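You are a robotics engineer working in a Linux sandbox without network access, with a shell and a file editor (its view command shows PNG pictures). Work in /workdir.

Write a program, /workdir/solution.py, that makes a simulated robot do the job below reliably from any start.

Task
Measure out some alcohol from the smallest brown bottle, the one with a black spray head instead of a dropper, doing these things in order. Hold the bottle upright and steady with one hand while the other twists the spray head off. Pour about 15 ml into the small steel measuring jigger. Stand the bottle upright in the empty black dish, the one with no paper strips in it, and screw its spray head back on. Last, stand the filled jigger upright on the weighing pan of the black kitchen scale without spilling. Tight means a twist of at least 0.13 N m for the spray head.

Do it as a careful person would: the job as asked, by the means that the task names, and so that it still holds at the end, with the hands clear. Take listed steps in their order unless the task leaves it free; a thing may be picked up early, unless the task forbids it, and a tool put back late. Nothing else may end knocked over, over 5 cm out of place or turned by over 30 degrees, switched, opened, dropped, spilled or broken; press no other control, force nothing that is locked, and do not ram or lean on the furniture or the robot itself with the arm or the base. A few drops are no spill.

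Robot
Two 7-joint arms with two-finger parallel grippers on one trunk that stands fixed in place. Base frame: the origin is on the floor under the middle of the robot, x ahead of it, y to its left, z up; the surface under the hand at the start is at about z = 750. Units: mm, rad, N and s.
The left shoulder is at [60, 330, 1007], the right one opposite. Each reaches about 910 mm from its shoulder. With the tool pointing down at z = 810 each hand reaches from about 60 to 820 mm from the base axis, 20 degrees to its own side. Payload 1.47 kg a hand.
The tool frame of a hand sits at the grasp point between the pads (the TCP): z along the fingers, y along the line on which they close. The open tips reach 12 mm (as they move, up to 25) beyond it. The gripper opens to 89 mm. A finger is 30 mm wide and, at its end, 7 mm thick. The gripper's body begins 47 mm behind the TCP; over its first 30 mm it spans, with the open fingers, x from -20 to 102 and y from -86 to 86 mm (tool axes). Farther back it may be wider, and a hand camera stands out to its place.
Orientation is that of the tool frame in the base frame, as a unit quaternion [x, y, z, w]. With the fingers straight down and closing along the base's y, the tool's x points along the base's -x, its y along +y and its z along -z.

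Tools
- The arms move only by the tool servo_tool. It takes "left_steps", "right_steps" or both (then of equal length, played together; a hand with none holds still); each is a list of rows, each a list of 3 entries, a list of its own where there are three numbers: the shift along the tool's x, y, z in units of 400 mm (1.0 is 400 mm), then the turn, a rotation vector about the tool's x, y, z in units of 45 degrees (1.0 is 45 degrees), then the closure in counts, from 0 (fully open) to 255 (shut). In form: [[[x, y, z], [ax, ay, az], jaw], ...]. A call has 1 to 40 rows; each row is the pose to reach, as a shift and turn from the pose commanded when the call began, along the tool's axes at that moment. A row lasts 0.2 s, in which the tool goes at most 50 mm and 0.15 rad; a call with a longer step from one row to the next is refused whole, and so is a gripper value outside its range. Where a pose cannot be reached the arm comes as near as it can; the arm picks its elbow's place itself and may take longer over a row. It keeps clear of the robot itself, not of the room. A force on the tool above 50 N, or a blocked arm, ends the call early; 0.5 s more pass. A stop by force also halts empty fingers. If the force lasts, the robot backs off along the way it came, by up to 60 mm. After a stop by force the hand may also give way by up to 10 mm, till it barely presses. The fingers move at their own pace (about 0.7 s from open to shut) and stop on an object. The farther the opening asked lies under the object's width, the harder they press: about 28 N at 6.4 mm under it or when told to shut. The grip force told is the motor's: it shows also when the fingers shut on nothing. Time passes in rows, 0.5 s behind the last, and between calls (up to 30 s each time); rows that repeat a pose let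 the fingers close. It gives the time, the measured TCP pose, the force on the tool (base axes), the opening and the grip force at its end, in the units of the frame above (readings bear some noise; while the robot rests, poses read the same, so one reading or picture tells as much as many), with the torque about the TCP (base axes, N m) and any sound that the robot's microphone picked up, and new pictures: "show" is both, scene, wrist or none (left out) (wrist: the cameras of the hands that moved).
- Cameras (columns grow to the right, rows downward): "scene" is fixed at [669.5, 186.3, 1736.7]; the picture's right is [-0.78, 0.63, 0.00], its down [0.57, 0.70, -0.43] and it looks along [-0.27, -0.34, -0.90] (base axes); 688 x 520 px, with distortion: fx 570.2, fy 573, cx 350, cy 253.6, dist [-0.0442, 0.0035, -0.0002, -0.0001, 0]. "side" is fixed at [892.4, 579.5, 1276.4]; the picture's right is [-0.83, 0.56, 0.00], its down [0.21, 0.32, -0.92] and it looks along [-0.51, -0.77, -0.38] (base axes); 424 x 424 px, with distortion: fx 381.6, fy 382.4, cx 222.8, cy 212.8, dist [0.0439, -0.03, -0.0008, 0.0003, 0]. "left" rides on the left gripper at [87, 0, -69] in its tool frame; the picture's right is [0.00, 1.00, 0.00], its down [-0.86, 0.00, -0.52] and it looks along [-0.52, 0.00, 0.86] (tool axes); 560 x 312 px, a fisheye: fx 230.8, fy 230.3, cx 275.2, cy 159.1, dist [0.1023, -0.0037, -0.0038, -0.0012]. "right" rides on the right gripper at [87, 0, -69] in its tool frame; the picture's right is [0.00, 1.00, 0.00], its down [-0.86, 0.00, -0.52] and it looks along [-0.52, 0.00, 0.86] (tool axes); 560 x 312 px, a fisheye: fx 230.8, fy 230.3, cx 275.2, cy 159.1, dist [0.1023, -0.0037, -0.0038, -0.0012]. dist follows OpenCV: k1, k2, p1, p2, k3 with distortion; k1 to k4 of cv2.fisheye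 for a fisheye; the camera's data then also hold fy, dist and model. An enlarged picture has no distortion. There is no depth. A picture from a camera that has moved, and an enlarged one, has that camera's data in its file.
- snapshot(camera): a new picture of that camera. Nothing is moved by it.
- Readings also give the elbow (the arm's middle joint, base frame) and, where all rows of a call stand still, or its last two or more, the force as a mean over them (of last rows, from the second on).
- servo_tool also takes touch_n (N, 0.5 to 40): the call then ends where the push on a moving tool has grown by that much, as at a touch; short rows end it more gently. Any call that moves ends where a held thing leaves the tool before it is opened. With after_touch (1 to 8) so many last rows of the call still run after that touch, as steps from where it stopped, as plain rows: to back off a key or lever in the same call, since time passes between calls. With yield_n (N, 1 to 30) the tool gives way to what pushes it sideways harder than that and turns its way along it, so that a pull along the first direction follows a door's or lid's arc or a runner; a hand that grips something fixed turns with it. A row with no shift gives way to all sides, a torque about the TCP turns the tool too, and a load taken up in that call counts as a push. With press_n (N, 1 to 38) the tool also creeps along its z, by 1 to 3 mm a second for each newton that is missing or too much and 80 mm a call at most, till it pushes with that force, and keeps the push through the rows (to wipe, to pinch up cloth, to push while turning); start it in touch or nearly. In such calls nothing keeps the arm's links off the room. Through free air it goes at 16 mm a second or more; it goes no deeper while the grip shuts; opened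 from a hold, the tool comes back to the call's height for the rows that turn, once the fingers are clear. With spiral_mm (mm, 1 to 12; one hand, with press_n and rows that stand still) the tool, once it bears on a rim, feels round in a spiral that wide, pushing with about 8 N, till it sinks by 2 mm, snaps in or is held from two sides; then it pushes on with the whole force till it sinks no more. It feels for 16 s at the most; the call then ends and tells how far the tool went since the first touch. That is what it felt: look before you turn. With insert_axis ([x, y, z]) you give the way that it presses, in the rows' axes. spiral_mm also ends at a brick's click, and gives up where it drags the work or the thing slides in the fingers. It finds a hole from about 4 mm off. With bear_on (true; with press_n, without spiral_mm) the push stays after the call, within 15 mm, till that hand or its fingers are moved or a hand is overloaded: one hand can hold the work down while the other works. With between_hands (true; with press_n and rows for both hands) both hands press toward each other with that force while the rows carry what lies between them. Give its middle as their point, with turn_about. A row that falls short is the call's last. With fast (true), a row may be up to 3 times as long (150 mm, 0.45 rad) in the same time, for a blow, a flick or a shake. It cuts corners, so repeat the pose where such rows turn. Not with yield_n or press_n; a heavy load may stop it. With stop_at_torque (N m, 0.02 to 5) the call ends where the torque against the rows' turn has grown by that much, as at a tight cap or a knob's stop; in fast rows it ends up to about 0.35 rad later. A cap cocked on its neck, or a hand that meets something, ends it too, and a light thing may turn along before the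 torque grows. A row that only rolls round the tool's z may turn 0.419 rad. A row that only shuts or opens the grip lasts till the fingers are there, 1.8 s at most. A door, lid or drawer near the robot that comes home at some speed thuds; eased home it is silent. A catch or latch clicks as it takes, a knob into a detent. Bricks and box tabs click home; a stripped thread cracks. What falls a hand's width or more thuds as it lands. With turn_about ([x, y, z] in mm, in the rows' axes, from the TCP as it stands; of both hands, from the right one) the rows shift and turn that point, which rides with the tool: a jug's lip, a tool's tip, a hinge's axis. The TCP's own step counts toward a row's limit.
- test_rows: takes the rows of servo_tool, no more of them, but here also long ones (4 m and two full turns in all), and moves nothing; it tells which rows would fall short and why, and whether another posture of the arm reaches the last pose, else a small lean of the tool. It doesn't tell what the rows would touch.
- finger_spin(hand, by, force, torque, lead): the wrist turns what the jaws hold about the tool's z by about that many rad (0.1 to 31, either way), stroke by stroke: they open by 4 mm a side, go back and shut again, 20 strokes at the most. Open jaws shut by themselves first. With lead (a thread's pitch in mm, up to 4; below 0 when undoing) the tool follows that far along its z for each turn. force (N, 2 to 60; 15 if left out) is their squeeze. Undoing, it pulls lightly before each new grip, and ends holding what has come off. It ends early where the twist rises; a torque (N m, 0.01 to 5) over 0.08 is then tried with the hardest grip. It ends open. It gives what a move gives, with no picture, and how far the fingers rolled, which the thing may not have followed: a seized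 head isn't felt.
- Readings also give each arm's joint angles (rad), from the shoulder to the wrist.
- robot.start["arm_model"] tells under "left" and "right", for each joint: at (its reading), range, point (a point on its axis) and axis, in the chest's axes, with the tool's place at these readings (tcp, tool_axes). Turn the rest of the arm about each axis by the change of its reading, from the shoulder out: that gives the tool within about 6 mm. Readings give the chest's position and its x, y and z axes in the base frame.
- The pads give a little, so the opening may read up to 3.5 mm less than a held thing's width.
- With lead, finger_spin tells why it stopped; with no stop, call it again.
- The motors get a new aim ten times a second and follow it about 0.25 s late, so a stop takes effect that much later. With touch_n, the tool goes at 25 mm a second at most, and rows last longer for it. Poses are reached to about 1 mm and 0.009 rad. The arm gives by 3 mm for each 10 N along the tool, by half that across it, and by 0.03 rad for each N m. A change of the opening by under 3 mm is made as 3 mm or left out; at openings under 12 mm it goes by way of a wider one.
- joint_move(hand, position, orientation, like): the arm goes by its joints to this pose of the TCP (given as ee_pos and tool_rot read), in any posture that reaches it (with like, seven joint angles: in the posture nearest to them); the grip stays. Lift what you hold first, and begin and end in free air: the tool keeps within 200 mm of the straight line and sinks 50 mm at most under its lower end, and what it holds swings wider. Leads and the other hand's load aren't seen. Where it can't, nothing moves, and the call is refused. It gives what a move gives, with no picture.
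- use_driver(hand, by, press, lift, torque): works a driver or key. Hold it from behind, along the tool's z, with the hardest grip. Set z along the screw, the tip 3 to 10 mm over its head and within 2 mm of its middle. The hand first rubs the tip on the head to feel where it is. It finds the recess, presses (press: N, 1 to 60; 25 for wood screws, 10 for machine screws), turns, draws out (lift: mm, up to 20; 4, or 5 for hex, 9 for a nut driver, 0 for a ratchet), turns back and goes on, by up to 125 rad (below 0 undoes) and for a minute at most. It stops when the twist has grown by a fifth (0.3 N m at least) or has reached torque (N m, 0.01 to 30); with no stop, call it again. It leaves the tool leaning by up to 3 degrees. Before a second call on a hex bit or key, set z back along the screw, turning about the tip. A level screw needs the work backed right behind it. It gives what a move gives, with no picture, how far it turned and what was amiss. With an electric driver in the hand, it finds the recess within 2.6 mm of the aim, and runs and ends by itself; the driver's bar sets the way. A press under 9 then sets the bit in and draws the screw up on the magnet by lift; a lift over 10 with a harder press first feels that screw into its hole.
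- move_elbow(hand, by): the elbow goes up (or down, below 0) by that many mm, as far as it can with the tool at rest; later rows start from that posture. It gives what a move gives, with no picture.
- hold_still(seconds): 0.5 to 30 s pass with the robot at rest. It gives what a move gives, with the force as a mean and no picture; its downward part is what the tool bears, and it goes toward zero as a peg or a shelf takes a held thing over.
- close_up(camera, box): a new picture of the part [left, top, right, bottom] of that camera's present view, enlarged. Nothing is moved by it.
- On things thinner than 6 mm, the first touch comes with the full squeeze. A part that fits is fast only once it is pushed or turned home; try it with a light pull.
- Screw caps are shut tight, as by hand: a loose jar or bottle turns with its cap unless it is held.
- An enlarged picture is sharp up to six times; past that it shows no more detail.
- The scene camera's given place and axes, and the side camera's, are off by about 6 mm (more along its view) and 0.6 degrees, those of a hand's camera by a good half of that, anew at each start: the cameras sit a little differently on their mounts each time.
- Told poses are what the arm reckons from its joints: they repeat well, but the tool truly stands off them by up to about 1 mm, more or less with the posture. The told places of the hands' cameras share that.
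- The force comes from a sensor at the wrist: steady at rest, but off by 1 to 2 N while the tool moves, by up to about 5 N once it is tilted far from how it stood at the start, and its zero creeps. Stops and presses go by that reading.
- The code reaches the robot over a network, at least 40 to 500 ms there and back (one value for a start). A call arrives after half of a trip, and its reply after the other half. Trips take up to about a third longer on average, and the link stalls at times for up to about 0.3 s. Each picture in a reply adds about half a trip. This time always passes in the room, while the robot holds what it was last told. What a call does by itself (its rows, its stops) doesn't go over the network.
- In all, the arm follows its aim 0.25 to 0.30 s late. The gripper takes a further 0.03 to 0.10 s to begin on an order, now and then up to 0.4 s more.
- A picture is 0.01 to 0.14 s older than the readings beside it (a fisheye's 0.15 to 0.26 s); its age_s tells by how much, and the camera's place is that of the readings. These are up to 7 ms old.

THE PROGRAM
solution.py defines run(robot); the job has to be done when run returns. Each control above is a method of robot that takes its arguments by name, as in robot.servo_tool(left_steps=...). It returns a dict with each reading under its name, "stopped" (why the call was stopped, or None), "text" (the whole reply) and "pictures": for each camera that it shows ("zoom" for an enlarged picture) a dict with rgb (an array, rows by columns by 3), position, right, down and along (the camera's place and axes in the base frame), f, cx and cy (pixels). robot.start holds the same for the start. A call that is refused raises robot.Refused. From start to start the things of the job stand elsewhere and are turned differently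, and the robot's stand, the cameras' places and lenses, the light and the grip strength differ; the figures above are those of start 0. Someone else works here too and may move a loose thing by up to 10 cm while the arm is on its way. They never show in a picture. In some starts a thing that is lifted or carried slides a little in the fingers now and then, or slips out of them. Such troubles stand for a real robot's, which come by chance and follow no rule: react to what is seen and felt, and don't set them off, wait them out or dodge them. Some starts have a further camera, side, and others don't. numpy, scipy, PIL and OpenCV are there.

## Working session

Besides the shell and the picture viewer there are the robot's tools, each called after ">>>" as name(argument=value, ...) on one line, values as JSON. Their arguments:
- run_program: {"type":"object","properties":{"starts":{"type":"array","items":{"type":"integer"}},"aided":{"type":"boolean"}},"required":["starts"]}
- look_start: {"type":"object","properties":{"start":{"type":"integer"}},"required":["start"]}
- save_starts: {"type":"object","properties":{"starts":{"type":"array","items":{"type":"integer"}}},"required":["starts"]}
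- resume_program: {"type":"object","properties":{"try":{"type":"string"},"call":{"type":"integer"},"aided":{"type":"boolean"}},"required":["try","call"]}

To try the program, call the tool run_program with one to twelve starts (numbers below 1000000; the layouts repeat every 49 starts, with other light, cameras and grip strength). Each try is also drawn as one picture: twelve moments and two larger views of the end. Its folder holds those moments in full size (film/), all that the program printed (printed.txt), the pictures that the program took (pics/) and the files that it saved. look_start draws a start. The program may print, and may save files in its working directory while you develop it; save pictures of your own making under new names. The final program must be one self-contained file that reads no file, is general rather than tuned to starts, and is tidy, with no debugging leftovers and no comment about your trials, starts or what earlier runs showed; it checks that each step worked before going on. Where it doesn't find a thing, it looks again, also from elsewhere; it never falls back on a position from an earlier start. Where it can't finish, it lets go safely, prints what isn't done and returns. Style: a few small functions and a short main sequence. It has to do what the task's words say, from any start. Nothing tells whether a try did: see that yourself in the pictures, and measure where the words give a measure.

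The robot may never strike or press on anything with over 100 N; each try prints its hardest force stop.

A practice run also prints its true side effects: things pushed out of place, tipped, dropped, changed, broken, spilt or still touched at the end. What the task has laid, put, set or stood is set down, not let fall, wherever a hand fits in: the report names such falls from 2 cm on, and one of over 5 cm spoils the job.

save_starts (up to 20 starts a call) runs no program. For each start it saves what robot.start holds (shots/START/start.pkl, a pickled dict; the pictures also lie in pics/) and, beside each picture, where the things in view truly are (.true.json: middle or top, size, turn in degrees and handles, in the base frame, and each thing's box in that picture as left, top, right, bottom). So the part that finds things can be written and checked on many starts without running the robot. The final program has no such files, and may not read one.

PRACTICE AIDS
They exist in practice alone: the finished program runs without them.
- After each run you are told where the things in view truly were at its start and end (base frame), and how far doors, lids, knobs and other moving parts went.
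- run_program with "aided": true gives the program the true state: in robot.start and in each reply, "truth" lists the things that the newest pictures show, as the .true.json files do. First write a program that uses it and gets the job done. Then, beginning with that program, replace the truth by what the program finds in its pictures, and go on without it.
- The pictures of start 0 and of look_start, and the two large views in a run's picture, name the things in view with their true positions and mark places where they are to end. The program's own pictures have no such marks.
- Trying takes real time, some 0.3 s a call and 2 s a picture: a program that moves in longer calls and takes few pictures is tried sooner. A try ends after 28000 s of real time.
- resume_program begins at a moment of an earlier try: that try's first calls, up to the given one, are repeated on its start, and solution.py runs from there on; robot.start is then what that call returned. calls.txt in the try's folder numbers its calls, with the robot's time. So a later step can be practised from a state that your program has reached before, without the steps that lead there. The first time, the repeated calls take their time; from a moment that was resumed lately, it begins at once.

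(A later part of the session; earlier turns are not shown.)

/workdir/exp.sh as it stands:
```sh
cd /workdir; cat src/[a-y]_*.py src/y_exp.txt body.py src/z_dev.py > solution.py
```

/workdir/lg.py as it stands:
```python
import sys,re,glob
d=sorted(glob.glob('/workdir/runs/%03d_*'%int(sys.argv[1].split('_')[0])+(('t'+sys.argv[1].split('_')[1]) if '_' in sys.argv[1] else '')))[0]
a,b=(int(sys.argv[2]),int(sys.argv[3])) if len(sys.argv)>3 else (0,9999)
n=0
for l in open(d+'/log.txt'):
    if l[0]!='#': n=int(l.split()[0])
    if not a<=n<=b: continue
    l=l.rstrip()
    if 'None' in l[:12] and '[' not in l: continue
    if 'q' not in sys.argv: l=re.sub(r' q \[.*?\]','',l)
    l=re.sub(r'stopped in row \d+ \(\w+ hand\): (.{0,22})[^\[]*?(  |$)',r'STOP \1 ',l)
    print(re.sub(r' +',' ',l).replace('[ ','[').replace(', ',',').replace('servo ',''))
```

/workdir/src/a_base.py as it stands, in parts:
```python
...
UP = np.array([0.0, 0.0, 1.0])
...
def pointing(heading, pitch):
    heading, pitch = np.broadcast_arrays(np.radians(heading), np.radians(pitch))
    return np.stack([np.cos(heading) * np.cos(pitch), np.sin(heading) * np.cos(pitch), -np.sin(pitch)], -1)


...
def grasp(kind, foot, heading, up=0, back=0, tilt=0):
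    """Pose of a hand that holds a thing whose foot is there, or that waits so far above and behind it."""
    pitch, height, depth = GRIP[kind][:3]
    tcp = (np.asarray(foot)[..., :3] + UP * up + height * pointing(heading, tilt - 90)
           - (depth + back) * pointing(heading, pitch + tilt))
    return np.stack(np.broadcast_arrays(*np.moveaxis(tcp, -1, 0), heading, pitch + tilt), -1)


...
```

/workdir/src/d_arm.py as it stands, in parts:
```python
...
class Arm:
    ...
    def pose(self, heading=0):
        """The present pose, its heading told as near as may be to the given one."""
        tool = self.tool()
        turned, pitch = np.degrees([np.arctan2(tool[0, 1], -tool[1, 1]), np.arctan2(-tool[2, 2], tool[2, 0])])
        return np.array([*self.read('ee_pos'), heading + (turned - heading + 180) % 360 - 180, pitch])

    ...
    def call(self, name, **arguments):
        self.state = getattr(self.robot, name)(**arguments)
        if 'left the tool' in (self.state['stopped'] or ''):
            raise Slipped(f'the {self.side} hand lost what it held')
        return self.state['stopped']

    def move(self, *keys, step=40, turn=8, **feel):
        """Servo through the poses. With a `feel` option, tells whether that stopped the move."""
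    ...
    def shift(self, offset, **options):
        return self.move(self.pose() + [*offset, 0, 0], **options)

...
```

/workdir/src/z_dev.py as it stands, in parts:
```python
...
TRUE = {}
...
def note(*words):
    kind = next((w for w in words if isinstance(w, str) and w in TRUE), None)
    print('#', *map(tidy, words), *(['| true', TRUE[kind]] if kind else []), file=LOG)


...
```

View /workdir/v/a.png

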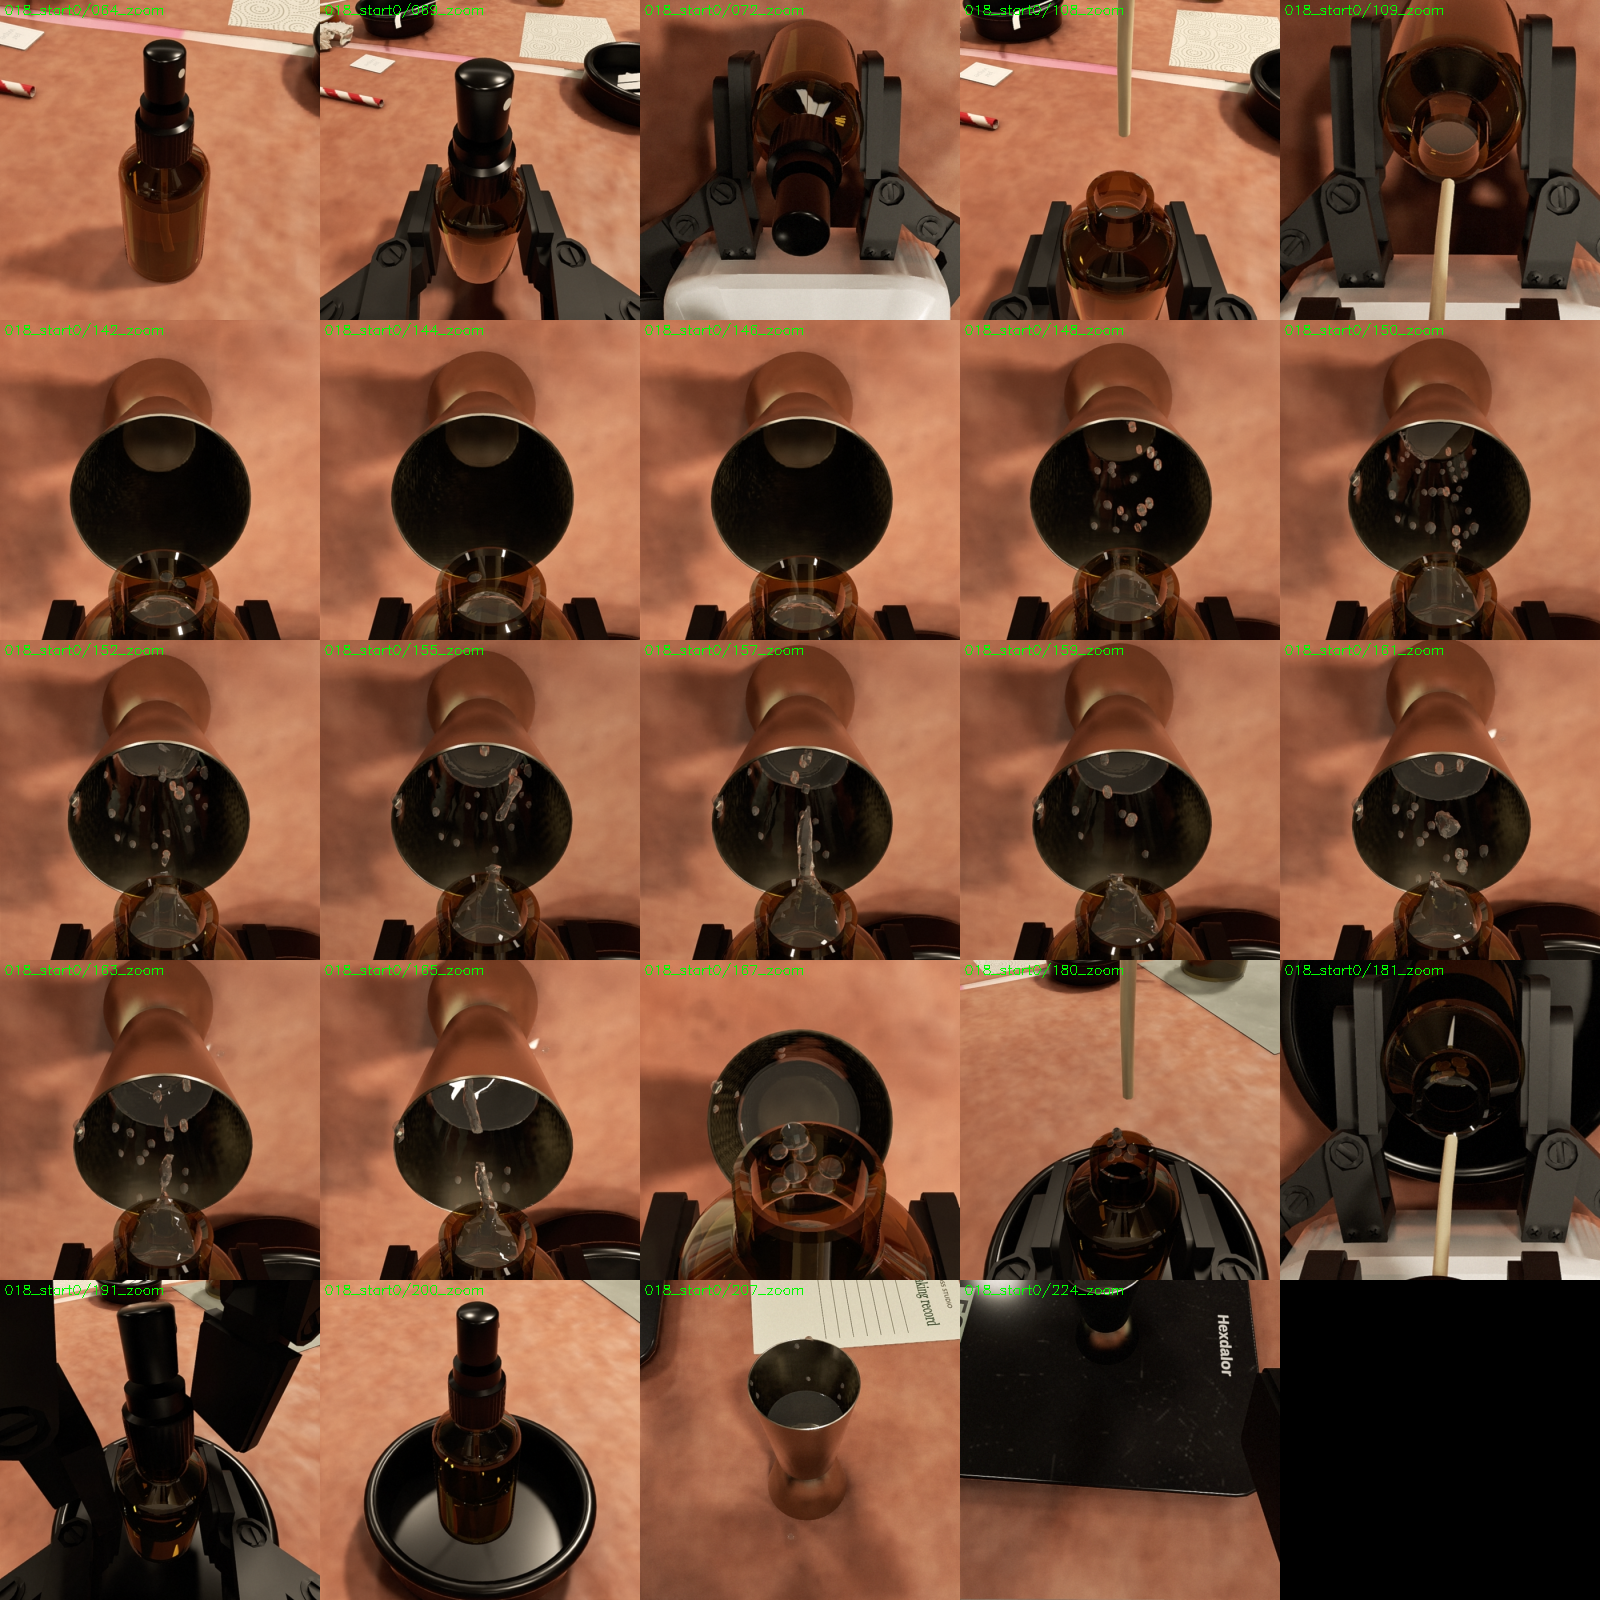

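```bash
cd /workdir && cat > body.py <<'EOF'
START=0
def run(robot):
    scene=resumed(robot); a=scene.arms[1]; P=np.array([428,-166,755.,0]); hd=-29.3
    for off in ([0,0],[1.5,0],[0,-2.5],[-2,2],[3.5,0]):
        place=P+[*off,0,0]; note('OFF',off)
        a.move(grasp('head',place,hd+35,16),step=5)
        a.move(grasp('head',place,hd+35,-2),step=1.5,touch_n=3)
        a.call('servo_tool',right_steps=[[[0,0,0],[0,0,0],255]]*3,press_n=8,spiral_mm=4); note(a.state['text'].split('\n')[-1])
        a.shift(UP*18,step=4,touch_n=5)
EOF
sh exp.sh
```

```text
(no output)
```

>>> resume_program(try="018_start0", call=155, aided=true)

```text
start 0: the program ran to its end; ended at 342 s after 20 calls; force stops 0; side effects: spray is still touched; spray/cap is still touched; picture: runs/019_start0/film.png
truly, at the start (base frame, mm): spray bottle middle [725.0, -194.0, 790.0], turned -50.0 degrees; jigger middle [768.0, -117.0, 793.0], turned 130.0 degrees; empty dish middle [425.0, -166.0, 765.0], turned -12.0 degrees; kitchen scale pan top [388.0, 80.0, 768.0], turned -90.0 degrees; kitchen scale middle [370.0, 80.0, 759.0], turned -90.0 degrees; kitchen scale tare button middle [284.0, 25.0, 769.0], slid to -0.0 (shut 0.0, open 2.0); spray button middle [725.0, -194.0, 854.0], slid to -0.0 (shut 0.0, open 4.0)
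truly, at the end (base frame, mm): spray bottle middle [427.0, -169.0, 796.0], turned -72.0 degrees; jigger middle [559.0, -71.0, 793.0], turned 156.0 degrees; empty dish middle [425.0, -166.0, 765.0], turned -12.0 degrees; kitchen scale pan top [388.0, 80.0, 768.0], turned -90.0 degrees; spray button middle [428.0, -169.0, 885.0], slid to -0.0 (shut 0.0, open 4.0); spray head middle [428.0, -169.0, 832.0], turned -12.0 degrees; kitchen scale tare button middle [284.0, 25.0, 769.0], slid to -0.0 (shut 0.0, open 2.0); kitchen scale middle [370.0, 80.0, 759.0], turned -90.0 degrees; record card middle [598.0, 64.0, 751.0], turned -88.0 degrees; paper straw middle [695.0, -34.0, 754.0], turned -92.0 degrees; scent strip middle [733.0, -349.0, 783.0], turned -120.0 degrees; wipe sachet middle [759.0, -33.0, 751.0], turned 172.0 degrees; dish with the black cherry strip middle [768.0, -311.0, 765.0], turned -90.0 degrees; scent strip middle [762.0, -353.0, 779.0], turned -100.0 degrees; candle jar middle [689.0, -451.0, 798.0], turned -20.0 degrees; scent strip middle [775.0, -355.0, 780.0], turned -97.0 degrees
truly, parts that move: kitchen scale tare button slides from 0 (shut) to 2 (open) mm: -0 at the start, -0 to -0 on the way, -0 at the end; spray button slides from 0 (shut) to 4 (open) mm: -0 at the start, -0 to -0 on the way, -0 at the end; dial turns from 0 (shut) to 355 (open) degrees: 0 at the start, 0 to 0 on the way, 0 at the end
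```

```bash
cd /workdir && python lg.py 19
```

```text
# OFF (0 0)
1 246.2 r [428.3 -165.7 863.8 6. 90.1] F [-0.2 -0.8 0.7] Tz 0.01 w 22.1 head[427,-166,781,0,-12]
2 247.9 r [427.9 -166. 859.7 6. 90.1] F [0. 0.4 0.1] Tz 0.01 w 22.1 STOP the force on the tool bottle[427,-166,755,0,-71] head[427,-166,777,0,-12]
3 265.6 r [429.9 -167.5 851.1 6. 89.9] F [-3.3 6.4 8.1] Tz -0.02 w 22.1 the right tool went since the first touch bottle[429,-167,755,0,-71] head[429,-167,768,0,-12]
# chest axes: [[1.0,0.0,0.0001],[0.0,1.0,-0.0001],[-0.0001,0.0001,1.0]]
4 266.8 r [428.4 -169.5 851.5 5.8 90.1] F [-0.7 0. 0.7] Tz 0.02 w 22.1 STOP the force on the tool bottle[427,-170,755,0,-71] head[427,-170,769,0,-12]
# OFF (1.50 0)
5 268.3 r [429.6 -165.9 864.7 5.8 90.1] F [-0.8 -0.4 0.5] Tz 0.01 w 22.1 bottle[427,-169,755,0,-71] head[428,-166,782,0,-12]
6 270.0 r [429.7 -165.3 860.2 5.8 90.1] F [-0.8 -0.5 0.9] Tz 0.0 w 22.1 STOP the force on the tool bottle[428,-169,755,0,-71] head[429,-166,777,1,-12]
7 280.4 r [428.7 -169.4 851.2 4.9 90.4] F [-1.5 -0.5 1.4] Tz 0.02 w 22.1 STOP it sank and bears agai bottle[428,-170,755,0,-71] head[428,-170,768,0,-13]
# STOP it sank and bears agai 
8 281.6 r [429.1 -170.1 852.7 4.9 90.6] F [-1.2 -1.3 -0.3] Tz 0.0 w 22.1 STOP the force on the tool bottle[428,-170,756,0,-71] head[428,-170,770,1,-13]
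# OFF (0 -2.50)
9 283.0 r [428.6 -167.6 864.1 5.8 90. ] F [-0.6 -0.9 0.5] Tz 0.0 w 22.1 bottle[427,-171,756,0,-72] head[428,-168,781,0,-12]
10 284.8 r [427.9 -167.8 859.7 5.8 90. ] F [-0.5 -0.9 1.4] Tz 0.01 w 22.1 STOP the force on the tool bottle[427,-170,755,0,-72] head[427,-168,777,0,-12]
11 302.1 r [427.9 -167.3 859.4 5.8 89.8] F [-0.4 -0.3 9.5] Tz 0.0 w 22.1 the right tool went since the first touch
# chest axes: [[1.0,0.0,0.0001],[0.0,1.0,0.0],[-0.0001,0.0,1.0]]
12 304.0 r [425.7 -168.2 874.3 5.8 89.8] F [-0.5 -0.5 0.4] Tz 0.0 w 22.1 head[424,-169,792,0,-12]
# OFF (-2 2)
13 305.4 r [426.5 -164.8 864.1 5.3 90.1] F [1.1 -3. 1.4] Tz 0.01 w 22.1 bottle[427,-169,755,0,-72] head[425,-165,781,1,-13]
14 307.0 r [426.2 -164.7 860.3 5.7 90. ] F [0.4 -2.6 1.1] Tz 0.01 w 22.1 STOP the force on the tool bottle[426,-169,755,0,-72] head[425,-165,778,0,-12]
15 318.4 r [427.2 -169. 851.1 4.8 90. ] F [0.2 -0.4 1. ] Tz 0.0 w 22.1 STOP it sank and bears agai head[426,-169,768,0,-13]
# STOP it sank and bears agai 
16 319.6 r [426.9 -169.4 853.5 4.7 90. ] F [-0.7 -0.5 0.4] Tz 0.02 w 22.1 STOP the force on the tool bottle[425,-170,757,0,-72] head[426,-170,771,0,-13]
# OFF (3.50 0)
17 321.1 r [430.8 -166.5 863.4 5.7 90.4] F [-2.3 -2.3 -0.5] Tz 0.0 w 22.1 bottle[427,-169,757,0,-72] head[429,-167,781,1,-12]
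18 322.7 r [431.3 -165.5 860.1 5.7 90. ] F [-1.5 -1. -0.1] Tz 0.0 w 22.1 STOP the force on the tool bottle[427,-169,755,1,-72] head[430,-166,778,1,-12]
19 339.9 r [431.8 -168.5 859.5 5.4 89.4] F [0.6 -1.8 8.7] Tz 0.02 w 22.1 the right tool went since the first touch bottle[427,-168,755,0,-72] head[430,-169,777,1,-12]
# chest axes: [[1.0,0.0,0.0],[0.0,1.0,0.0],[0.0,0.0,1.0]]
20 341.8 r [429.6 -168.5 873.7 6.4 89.8] F [-0.1 -0.7 0.4] Tz 0.0 w 22.1 bottle[427,-169,756,0,-72] head[428,-169,791,1,-12]
```

```bash
cd /workdir && cat > body.py <<'EOF'
START=0
def run(robot):
    scene=resumed(robot); h,a=scene.arms; hd=-29.3
    for off in ([0,0],[1.5,0],[0,-2.5],[-2,2],[3,0],[0,1]):
        P=np.array([*TRUE['bottle'][:2],755.,0])+[.7,0,0,0]
        place=P+[*off,0,0]; note('OFF',off)
        a.move(grasp('head',place,hd+35,16),step=5)
        a.move(grasp('head',place,hd+35,-2),step=1.5,touch_n=3)
        for r in (0.6,1.2,1.8,2.4,3.0,3.6):
            z=a.pose()[2]-848
            if z<7: break
            t=np.linspace(0,1,19)[1:]
            keys=grasp('head',place[:3]+r*pointing(400*t,0),hd+70*np.abs(2*t-1)-35,z)
            a.move(*keys,press_n=3)
        note('DONE',r,a.pose()[2]-848)
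        a.move(grasp('head',np.array([*TRUE['bottle'][:2],755.,0]),hd+35,20),step=4)
EOF
sh exp.sh
```

```text
(no output)
```

>>> resume_program(try="018_start0", call=155, aided=true)

```text
start 0: the program ran to its end; ended at 362 s after 37 calls; force stops 0; side effects: spray is still touched; spray/cap is still touched; picture: runs/020_start0/film.png
truly, at the start (base frame, mm): spray bottle middle [725.0, -194.0, 790.0], turned -50.0 degrees; jigger middle [768.0, -117.0, 793.0], turned 130.0 degrees; empty dish middle [425.0, -166.0, 765.0], turned -12.0 degrees; kitchen scale pan top [388.0, 80.0, 768.0], turned -90.0 degrees; kitchen scale middle [370.0, 80.0, 759.0], turned -90.0 degrees; kitchen scale tare button middle [284.0, 25.0, 769.0], slid to -0.0 (shut 0.0, open 2.0); spray button middle [725.0, -194.0, 854.0], slid to -0.0 (shut 0.0, open 4.0)
truly, at the end (base frame, mm): spray bottle middle [431.0, -165.0, 796.0], turned -71.0 degrees; jigger middle [559.0, -71.0, 793.0], turned 156.0 degrees; empty dish middle [425.0, -166.0, 765.0], turned -12.0 degrees; kitchen scale pan top [388.0, 80.0, 768.0], turned -90.0 degrees; spray head middle [435.0, -164.0, 827.0], turned -112.0 degrees; spray button middle [435.0, -164.0, 880.0], slid to -0.0 (shut 0.0, open 4.0); kitchen scale tare button middle [284.0, 25.0, 769.0], slid to -0.0 (shut 0.0, open 2.0); kitchen scale middle [370.0, 80.0, 759.0], turned -90.0 degrees; record card middle [598.0, 64.0, 751.0], turned -88.0 degrees; paper straw middle [695.0, -34.0, 754.0], turned -92.0 degrees; scent strip middle [733.0, -349.0, 783.0], turned -120.0 degrees; wipe sachet middle [759.0, -33.0, 751.0], turned 172.0 degrees; dish with the black cherry strip middle [768.0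, -311.0, 765.0], turned -90.0 degrees; scent strip middle [762.0, -353.0, 779.0], turned -100.0 degrees; candle jar middle [689.0, -451.0, 798.0], turned -20.0 degrees; scent strip middle [775.0, -355.0, 780.0], turned -97.0 degrees
truly, parts that move: kitchen scale tare button slides from 0 (shut) to 2 (open) mm: -0 at the start, -0 to -0 on the way, -0 at the end; spray button slides from 0 (shut) to 4 (open) mm: -0 at the start, -0 to -0 on the way, -0 at the end
```

```bash
cd /workdir && python lg.py 20
```

```text
# OFF (0 0)
1 246.3 r [428.9 -166.2 863.8 5.8 90.1] F [-1. -0.3 0.2] Tz 0.0 w 22.1 head[428,-166,781,0,-12]
2 248.0 r [428.9 -165.9 859.5 6. 90.1] F [-0.7 -0.6 0.8] Tz 0.01 w 22.1 STOP the force on the tool head[428,-166,777,0,-12]
3 252.6 r [429.2 -165.6 851.3 4.9 89.8] F [1.1 1.1 0.7] Tz -0.39 w 21.6 bottle[427,-166,755,0,-70] head[427,-166,768,0,-72]
# DONE 1.20 3.30
4 254.5 r [427.1 -165.9 867.6 6.5 90.2] F [-0.4 -0.5 0.4] Tz 0.0 w 21.6 bottle[428,-165,755,0,-71] head[424,-166,785,1,-71]
# OFF (1.50 0)
5 255.5 r [430. -165.5 863.9 5.5 89.9] F [-0.4 -0.4 0.4] Tz 0.0 w 21.6 bottle[428,-166,755,0,-71] head[428,-166,781,0,-72]
6 258.3 r [430.2 -164.8 851.1 5.5 89.9] F [-1.1 -0.6 1.1] Tz 0.01 w 21.6 STOP the force on the tool head[428,-166,768,0,-72]
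# DONE 0.60 3.10
7 260.2 r [428.1 -165.9 867.8 6. 90.2] F [-0.8 -0.6 0.3] Tz 0.0 w 21.6 head[425,-166,785,1,-71]
# OFF (0 -2.50)
8 261.3 r [428.9 -168.4 864.7 5.5 89.8] F [-0.2 0.4 1. ] Tz 0.0 w 21.6 bottle[427,-166,755,0,-71] head[426,-169,782,0,-72]
9 262.9 r [428.5 -168.3 860.2 5.5 90.2] F [-1. 0.1 1.1] Tz 0.01 w 21.6 STOP the force on the tool bottle[428,-166,755,0,-71] head[426,-169,778,1,-72]
10 267.4 r [430. -167.3 859.1 6.3 89.5] F [0.4 1.5 3.1] Tz -0.03 w 21.6 bottle[426,-166,755,0,-71] head[428,-168,777,0,-71]
11 272.7 r [430. -168.6 860.2 5.5 90.3] F [0.8 0.5 3.8] Tz -0.01 w 21.6 bottle[427,-166,755,0,-71] head[427,-169,778,1,-71]
12 277.2 r [429.9 -167.1 858.8 5.3 89.8] F [1. 1.3 3.1] Tz -0.02 w 21.6 head[428,-168,777,0,-72]
13 281.7 r [429.5 -167.2 858.8 6. 89.9] F [0. 1.1 2.6] Tz -0.01 w 21.6 head[427,-168,777,0,-71]
14 286.4 r [431.7 -166.6 859. 5.7 90.2] F [0.4 -0.6 3.7] Tz -0.01 w 21.6 head[429,-167,777,0,-71]
15 290.8 r [430.2 -166.1 850.8 5.6 89.9] F [-1.1 1.4 -0.4] Tz -0.01 w 21.6 bottle[428,-166,755,0,-71] head[428,-166,769,0,-71]
# DONE 3.60 2.80
16 292.7 r [428.5 -166.4 869.1 5.6 90.3] F [-0.3 -0.5 0.4] Tz 0.0 w 21.6 head[426,-167,787,0,-71]
# OFF (-2 2)
17 294.0 r [427.5 -164. 863.4 5.6 89.9] F [-0.9 -0.9 0.2] Tz 0.01 w 21.6 head[425,-165,781,0,-71]
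18 295.7 r [426.9 -163.8 859.1 6.1 89.9] F [-0.9 -0.8 1.3] Tz 0.0 w 21.6 STOP the force on the tool head[425,-164,777,0,-70]
19 300.4 r [427.1 -163.7 859. 5.3 89.8] F [-0.9 -0.9 1.1] Tz 0.01 w 21.6 bottle[427,-166,755,0,-71] head[425,-164,777,0,-71]
20 304.9 r [427.6 -163.5 859. 6.1 90.3] F [-1.2 -0.7 1. ] Tz 0.0 w 21.6 bottle[428,-166,755,0,-71] head[425,-164,777,0,-70]
21 309.6 r [428.2 -162.7 859.1 5.7 89.9] F [-1.5 -1.7 3.8] Tz -0.01 w 21.6 bottle[428,-165,755,0,-71] head[426,-164,777,0,-70]
22 314.0 r [427.8 -163.8 857.7 5.6 89.9] F [-2. -3.1 2.5] Tz -0.02 w 21.6 bottle[429,-165,755,0,-71] head[427,-164,776,3,-71]
23 318.5 r [429.8 -162.8 849.3 5.6 90.4] F [0.5 -4.9 0.2] Tz -0.2 w 21.6 bottle[428,-164,755,1,-71] head[428,-164,768,1,-71]
# DONE 3.60 1.30
24 320.4 r [428.4 -162. 868.7 5.6 89.6] F [-0.6 -0.5 0.2] Tz 0.01 w 21.6 bottle[428,-166,755,1,-71] head[427,-162,787,2,-71]
# OFF (3 0)
25 321.7 r [431.4 -165.8 864. 5.6 90. ] F [-0.8 -0.9 0.6] Tz 0.01 w 21.6 head[430,-166,783,1,-71]
26 323.6 r [431.3 -165.7 858. 5.6 90. ] F [-0.7 -1. 0.9] Tz 0.01 w 21.6 STOP the force on the tool bottle[428,-165,755,1,-71] head[430,-166,777,1,-71]
27 328.1 r [432.4 -165.3 858. 6.1 90. ] F [-1. -0.1 3.2] Tz 0.0 w 21.6 bottle[427,-166,755,1,-71] head[431,-166,777,1,-71]
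28 332.8 r [432.2 -166. 857.8 5.7 90.2] F [-1.3 -0.8 3.4] Tz 0.0 w 21.6 bottle[428,-166,755,1,-71]
29 337.2 r [433.3 -164.5 858. 5.6 90. ] F [-2.5 -0.8 3.3] Tz 0.0 w 21.6 bottle[428,-165,755,1,-71] head[432,-165,777,1,-71]
30 341.8 r [433.2 -164.9 858.1 5.5 89.9] F [-2.1 -0.3 1.2] Tz 0.01 w 21.6
31 346.2 r [433.7 -164.3 857.9 5.6 90.4] F [-2.8 -1.5 1.8] Tz 0.01 w 21.6 bottle[429,-165,755,1,-71]
32 350.7 r [434.4 -163.6 857.9 6. 89.9] F [-3. -0.4 4.1] Tz -0.01 w 21.6 head[433,-164,777,1,-70]
# DONE 3.60 9.90
33 352.2 r [429.3 -164.8 867.4 5.8 89.5] F [-0.2 -0.5 0.2] Tz 0.01 w 21.6 bottle[427,-166,755,1,-72] head[428,-165,786,2,-70]
# OFF (0 1)
34 353.3 r [428.2 -164.9 863.9 5.3 90.1] F [-0.3 -0.5 0.3] Tz 0.0 w 21.6 bottle[428,-165,755,1,-71] head[427,-165,783,1,-71]
35 355.2 r [428.4 -165. 857.7 5.5 90.1] F [-0.5 -0.1 0.9] Tz 0.0 w 21.6 STOP the force on the tool bottle[428,-166,755,1,-72] head[427,-165,777,1,-71]
36 359.7 r [426. -164.5 848.6 5.6 90. ] F [-5.5 0.8 2. ] Tz -0.39 w 22.1 bottle[431,-164,755,1,-70] head[431,-164,768,1,-113]
# DONE 1.20 0.60
37 361.8 r [430.4 -164.6 866.4 6.5 90.4] F [-4.4 -1.1 -1.2] Tz 0.0 w 22.1 bottle[431,-165,756,0,-71] head[435,-164,786,0,-112]
```

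```bash
cd /workdir && cat > body.py <<'EOF'
START=0
def collar(place,heading,up,ahead=0,tilt=0):
    foot=place[:3]+UP*(66+up)+ahead*pointing(heading,0)-66*pointing(heading,tilt-90)
    return grasp('head',foot,heading,tilt=tilt)
def run(robot):
    scene=resumed(robot); h,a=scene.arms; hd=-29.3+35
    for off in ([0,0],[2,0],[0,-2.5],[-2,2],[-2.5,0],[0,2],[2,-2]):
        P=np.array([*TRUE['bottle'][:2],755.,0])+[.7,0,0,0]
        place=P+[*off,0,0]; note('OFF',off)
        a.move(collar(place,hd,18,0),collar(place,hd,17,4,10),step=5)
        a.move(collar(place,hd,4,4,10),step=1.5,touch_n=3)
        up=a.pose()[2]-collar(place,hd,0,4,10)[2]
        a.move(collar(place,hd,up,-3,10),collar(place,hd,up-1.5,-3,0),step=1,turn=1.5,press_n=4)
        note('DONE',up,a.pose()[2]-848)
        a.call('servo_tool',right_steps=[[[0,0,0],[0,0,0],255]]*5,yield_n=1)
        a.move(grasp('head',place,hd,-2),step=1.5,touch_n=3)
        a.shift(UP*18,step=4,touch_n=20)
EOF
sh exp.sh
```

```text
(no output)
```

>>> resume_program(try="018_start0", call=155, aided=true)

```text
start 0: the program ran to its end; ended at 328 s after 42 calls; force stops 0; side effects: spray is still touched; spray/cap is still touched; picture: runs/021_start0/film.png
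truly, at the start (base frame, mm): spray bottle middle [725.0, -194.0, 790.0], turned -50.0 degrees; jigger middle [768.0, -117.0, 793.0], turned 130.0 degrees; empty dish middle [425.0, -166.0, 765.0], turned -12.0 degrees; kitchen scale pan top [388.0, 80.0, 768.0], turned -90.0 degrees; kitchen scale middle [370.0, 80.0, 759.0], turned -90.0 degrees; kitchen scale tare button middle [284.0, 25.0, 769.0], slid to -0.0 (shut 0.0, open 2.0); spray button middle [725.0, -194.0, 854.0], slid to -0.0 (shut 0.0, open 4.0)
truly, at the end (base frame, mm): spray bottle middle [420.0, -168.0, 795.0], turned -72.0 degrees; jigger middle [559.0, -71.0, 793.0], turned 156.0 degrees; empty dish middle [425.0, -166.0, 765.0], turned -12.0 degrees; kitchen scale pan top [388.0, 80.0, 768.0], turned -90.0 degrees; spray button middle [420.0, -169.0, 881.0], slid to -0.0 (shut 0.0, open 4.0); spray head middle [420.0, -169.0, 828.0], turned -12.0 degrees; kitchen scale tare button middle [284.0, 25.0, 769.0], slid to -0.0 (shut 0.0, open 2.0); kitchen scale middle [370.0, 80.0, 759.0], turned -90.0 degrees; record card middle [598.0, 64.0, 751.0], turned -88.0 degrees; paper straw middle [695.0, -34.0, 754.0], turned -92.0 degrees; scent strip middle [733.0, -349.0, 783.0], turned -120.0 degrees; wipe sachet middle [759.0, -33.0, 751.0], turned 172.0 degrees; dish with the black cherry strip middle [768.0, -311.0, 765.0], turned -90.0 degrees; scent strip middle [762.0, -353.0, 779.0], turned -100.0 degrees; candle jar middle [689.0, -451.0, 798.0], turned -20.0 degrees; scent strip middle [775.0, -355.0, 780.0], turned -97.0 degrees
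truly, parts that move: kitchen scale tare button slides from 0 (shut) to 2 (open) mm: -0 at the start, -0 to -0 on the way, -0 at the end; spray button slides from 0 (shut) to 4 (open) mm: -0 at the start, -0 to -0 on the way, -0 at the end
```

```bash
cd /workdir && python lg.py 21
```

```text
# OFF (0 0)
1 246.6 r [437.4 -165.1 864.3 5.9 100.1] F [-0.8 -0.8 0.1] Tz -0.01 w 22.1 bottle[428,-165,755,0,-71] head[429,-166,781,10,-12]
2 248.4 r [436.6 -165.3 859.3 5.9 100.1] F [-1. -0.2 1.3] Tz 0.01 w 22.1 STOP the force on the tool head[429,-166,775,10,-12]
3 252.0 r [426.7 -165.3 854.3 6. 89.7] F [1.6 1.9 0.7] Tz 0.01 w 22.1 bottle[426,-166,755,0,-71] head[426,-166,771,0,-12]
# DONE 11.71 6.30
4 253.7 r [426.7 -165.3 854.3 6. 89.7] F [2. 1.6 0.6] Tz 0.01 w 22.1
5 255.3 r [426.9 -166. 851.4 5.5 90. ] F [0.5 0.9 1. ] Tz 0.02 w 22.1 STOP the force on the tool head[426,-166,768,0,-12]
6 257.1 r [426.7 -166.5 869.2 5.5 90.3] F [-0.6 -0.4 0.3] Tz 0.0 w 22.1 head[426,-167,786,1,-12]
# OFF (2 0)
7 258.6 r [436.5 -165.3 864.7 5.9 100. ] F [-2.9 -0.7 1.1] Tz 0.01 w 22.1 bottle[427,-166,755,0,-71] head[429,-166,781,10,-12]
8 260.4 r [436.3 -165.5 859. 5.9 99.6] F [-2.7 -0.6 -0.1] Tz 0.0 w 22.1 STOP the force on the tool bottle[428,-166,755,1,-71] head[429,-166,776,10,-12]
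9 263.9 r [426.9 -165.3 854. 5.4 90. ] F [1.8 0.3 1.3] Tz 0.01 w 22.1 bottle[426,-166,755,0,-71] head[426,-166,771,0,-12]
# DONE 11.41 6.00
10 265.6 r [426.8 -165.3 853.9 5.4 90. ] F [1.9 0.3 1. ] Tz 0.01 w 22.1
11 267.0 r [428. -165.2 850.9 5.4 90.1] F [0.5 0. 1.3] Tz 0.01 w 22.1 STOP the force on the tool bottle[427,-166,755,0,-71] head[427,-166,768,0,-12]
12 268.9 r [427.5 -166.2 869.2 5.4 90.2] F [-0.7 -0.4 0.2] Tz 0.01 w 22.1 head[426,-167,787,0,-12]
# OFF (0 -2.50)
13 270.4 r [435.6 -167.2 863.8 6.1 99.7] F [-1.9 0.4 0.9] Tz -0.01 w 22.1 head[428,-168,781,10,-12]
14 271.8 r [435.8 -167.8 861.5 5.5 100.1] F [-0.9 -0.8 0.2] Tz -0.01 w 22.1 STOP the force on the tool head[428,-169,778,10,-12]
15 275.5 r [425.9 -168.2 859.5 6. 89.7] F [0.6 -0.2 4.7] Tz -0.01 w 22.1 bottle[426,-166,755,0,-71] head[425,-168,777,0,-12]
# DONE 13.91 11.50
16 277.2 r [425.8 -168.2 859.5 6. 89.7] F [0.6 -0.1 4.7] Tz 0.0 w 22.1 head[425,-169,777,0,-12]
17 278.4 r [425. -168.4 859.5 6. 89.8] F [-0.7 0.4 1.5] Tz 0.01 w 22.1 STOP the force on the tool 
18 280.2 r [425. -168.6 877.3 5.8 90.1] F [-0.6 -0.8 0.3] Tz 0.0 w 22.1 head[424,-169,795,1,-12]
# OFF (-2 2)
19 282.1 r [433.2 -163.1 864.6 5.7 99.8] F [-0.4 -0.4 0.1] Tz -0.01 w 22.1 head[425,-164,781,10,-12]
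20 284.1 r [433.7 -163.9 858.9 5.8 100.1] F [-0.8 -1.3 0.9] Tz 0.0 w 22.1 STOP the force on the tool head[426,-165,776,10,-12]
21 287.9 r [422.5 -163.5 859.5 5.6 89.8] F [1.4 -2.6 4.9] Tz 0.02 w 22.1 bottle[423,-166,755,0,-71] head[422,-164,777,0,-12]
# DONE 11.31 11.50
22 289.6 r [422.6 -163.5 859.4 5.6 89.8] F [1.7 -2.7 4.7] Tz 0.02 w 22.1
23 290.7 r [421.4 -163.9 859.3 5.6 89.8] F [-0.5 -0.5 1.1] Tz 0.01 w 22.1 STOP the force on the tool bottle[424,-166,755,0,-71] head[421,-164,777,0,-12]
24 292.6 r [421.1 -163.9 877. 5.6 90.1] F [-0.8 -0.7 0.5] Tz 0.0 w 22.1 head[420,-164,794,0,-12]
# OFF (-2.50 0)
25 294.5 r [431.2 -164.8 864.9 5.6 99.9] F [-0.8 -1.1 0.6] Tz -0.02 w 22.1 bottle[423,-166,755,0,-71] head[423,-166,781,10,-12]
26 296.4 r [430.8 -165.1 858.3 5.8 99.9] F [-0.5 -0.9 1.3] Tz 0.0 w 22.1 STOP the force on the tool head[423,-166,775,10,-12]
27 300.1 r [419.8 -166.6 851.1 5.6 89.6] F [4.5 -0.1 -0.5] Tz 0.01 w 22.1 bottle[420,-167,755,0,-71] head[420,-167,769,0,-12]
# DONE 10.71 3.10
28 301.8 r [419.9 -166.6 851.1 5.6 89.6] F [4.4 -0.5 -1.4] Tz 0.01 w 22.1
29 302.9 r [419.9 -166.3 850.9 5.7 89.8] F [0.4 -1.4 0.7] Tz 0.01 w 22.1 STOP the force on the tool bottle[419,-167,755,0,-71] head[419,-166,768,0,-12]
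30 304.8 r [419.2 -166.3 868.6 5.7 90.1] F [-0.6 -0.7 0.5] Tz 0.01 w 22.1 bottle[420,-167,755,0,-71] head[419,-166,786,0,-12]
# OFF (0 2)
31 306.3 r [428.9 -164.5 864.7 5.8 100. ] F [-0.5 -0.7 0.6] Tz 0.0 w 22.1 head[422,-165,781,10,-12]
32 308.1 r [428.2 -164.4 858.9 5.8 100. ] F [-1.4 -1.3 1.4] Tz 0.0 w 22.1 STOP the force on the tool head[421,-166,775,10,-12]
33 311.6 r [419.2 -165.1 859.4 5.6 89.9] F [0.9 -0.4 3.4] Tz 0.01 w 22.1 bottle[419,-166,755,0,-71] head[419,-165,777,0,-12]
# DONE 11.31 11.40
34 313.2 r [419.2 -165.1 859.4 5.6 89.9] F [0.9 -0.4 3.6] Tz 0.01 w 22.1 bottle[420,-166,755,0,-71]
35 314.3 r [419. -164.9 859.4 5.6 90.1] F [-0.2 -0.8 0.7] Tz 0.01 w 22.1 STOP the force on the tool 
36 316.2 r [418.5 -165. 877.7 5.6 90. ] F [-0.4 -0.5 -0.1] Tz 0.0 w 22.1 bottle[420,-166,755,0,-72] head[418,-165,795,0,-12]
# OFF (2 -2)
37 318.2 r [430.5 -166.3 864.2 5.8 100.2] F [-3.3 0.5 0.5] Tz -0.01 w 22.1 bottle[422,-167,755,0,-71] head[423,-167,780,10,-12]
38 319.5 r [431.5 -166.7 862.9 5.7 100.2] F [-2.1 -0.3 0.5] Tz -0.01 w 22.1 STOP the force on the tool head[424,-168,780,10,-12]
39 323.3 r [419.8 -167.8 854.5 5.8 89.7] F [1.8 1.8 1.4] Tz 0.01 w 22.1 bottle[420,-168,755,0,-72] head[420,-168,772,0,-12]
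# DONE 15.31 6.50
40 325.0 r [419.8 -167.8 854.3 5.8 89.7] F [2.1 1.9 0.9] Tz 0.01 w 22.1
41 326.6 r [420.5 -167.8 850.8 5.8 89.8] F [-0.1 1.3 1.1] Tz 0.0 w 22.1 STOP the force on the tool head[420,-168,768,0,-12]
42 328.4 r [420.4 -169.2 869.1 5.8 89.8] F [-0.8 -0.4 0.1] Tz 0.0 w 22.1 head[420,-169,787,0,-12]
```

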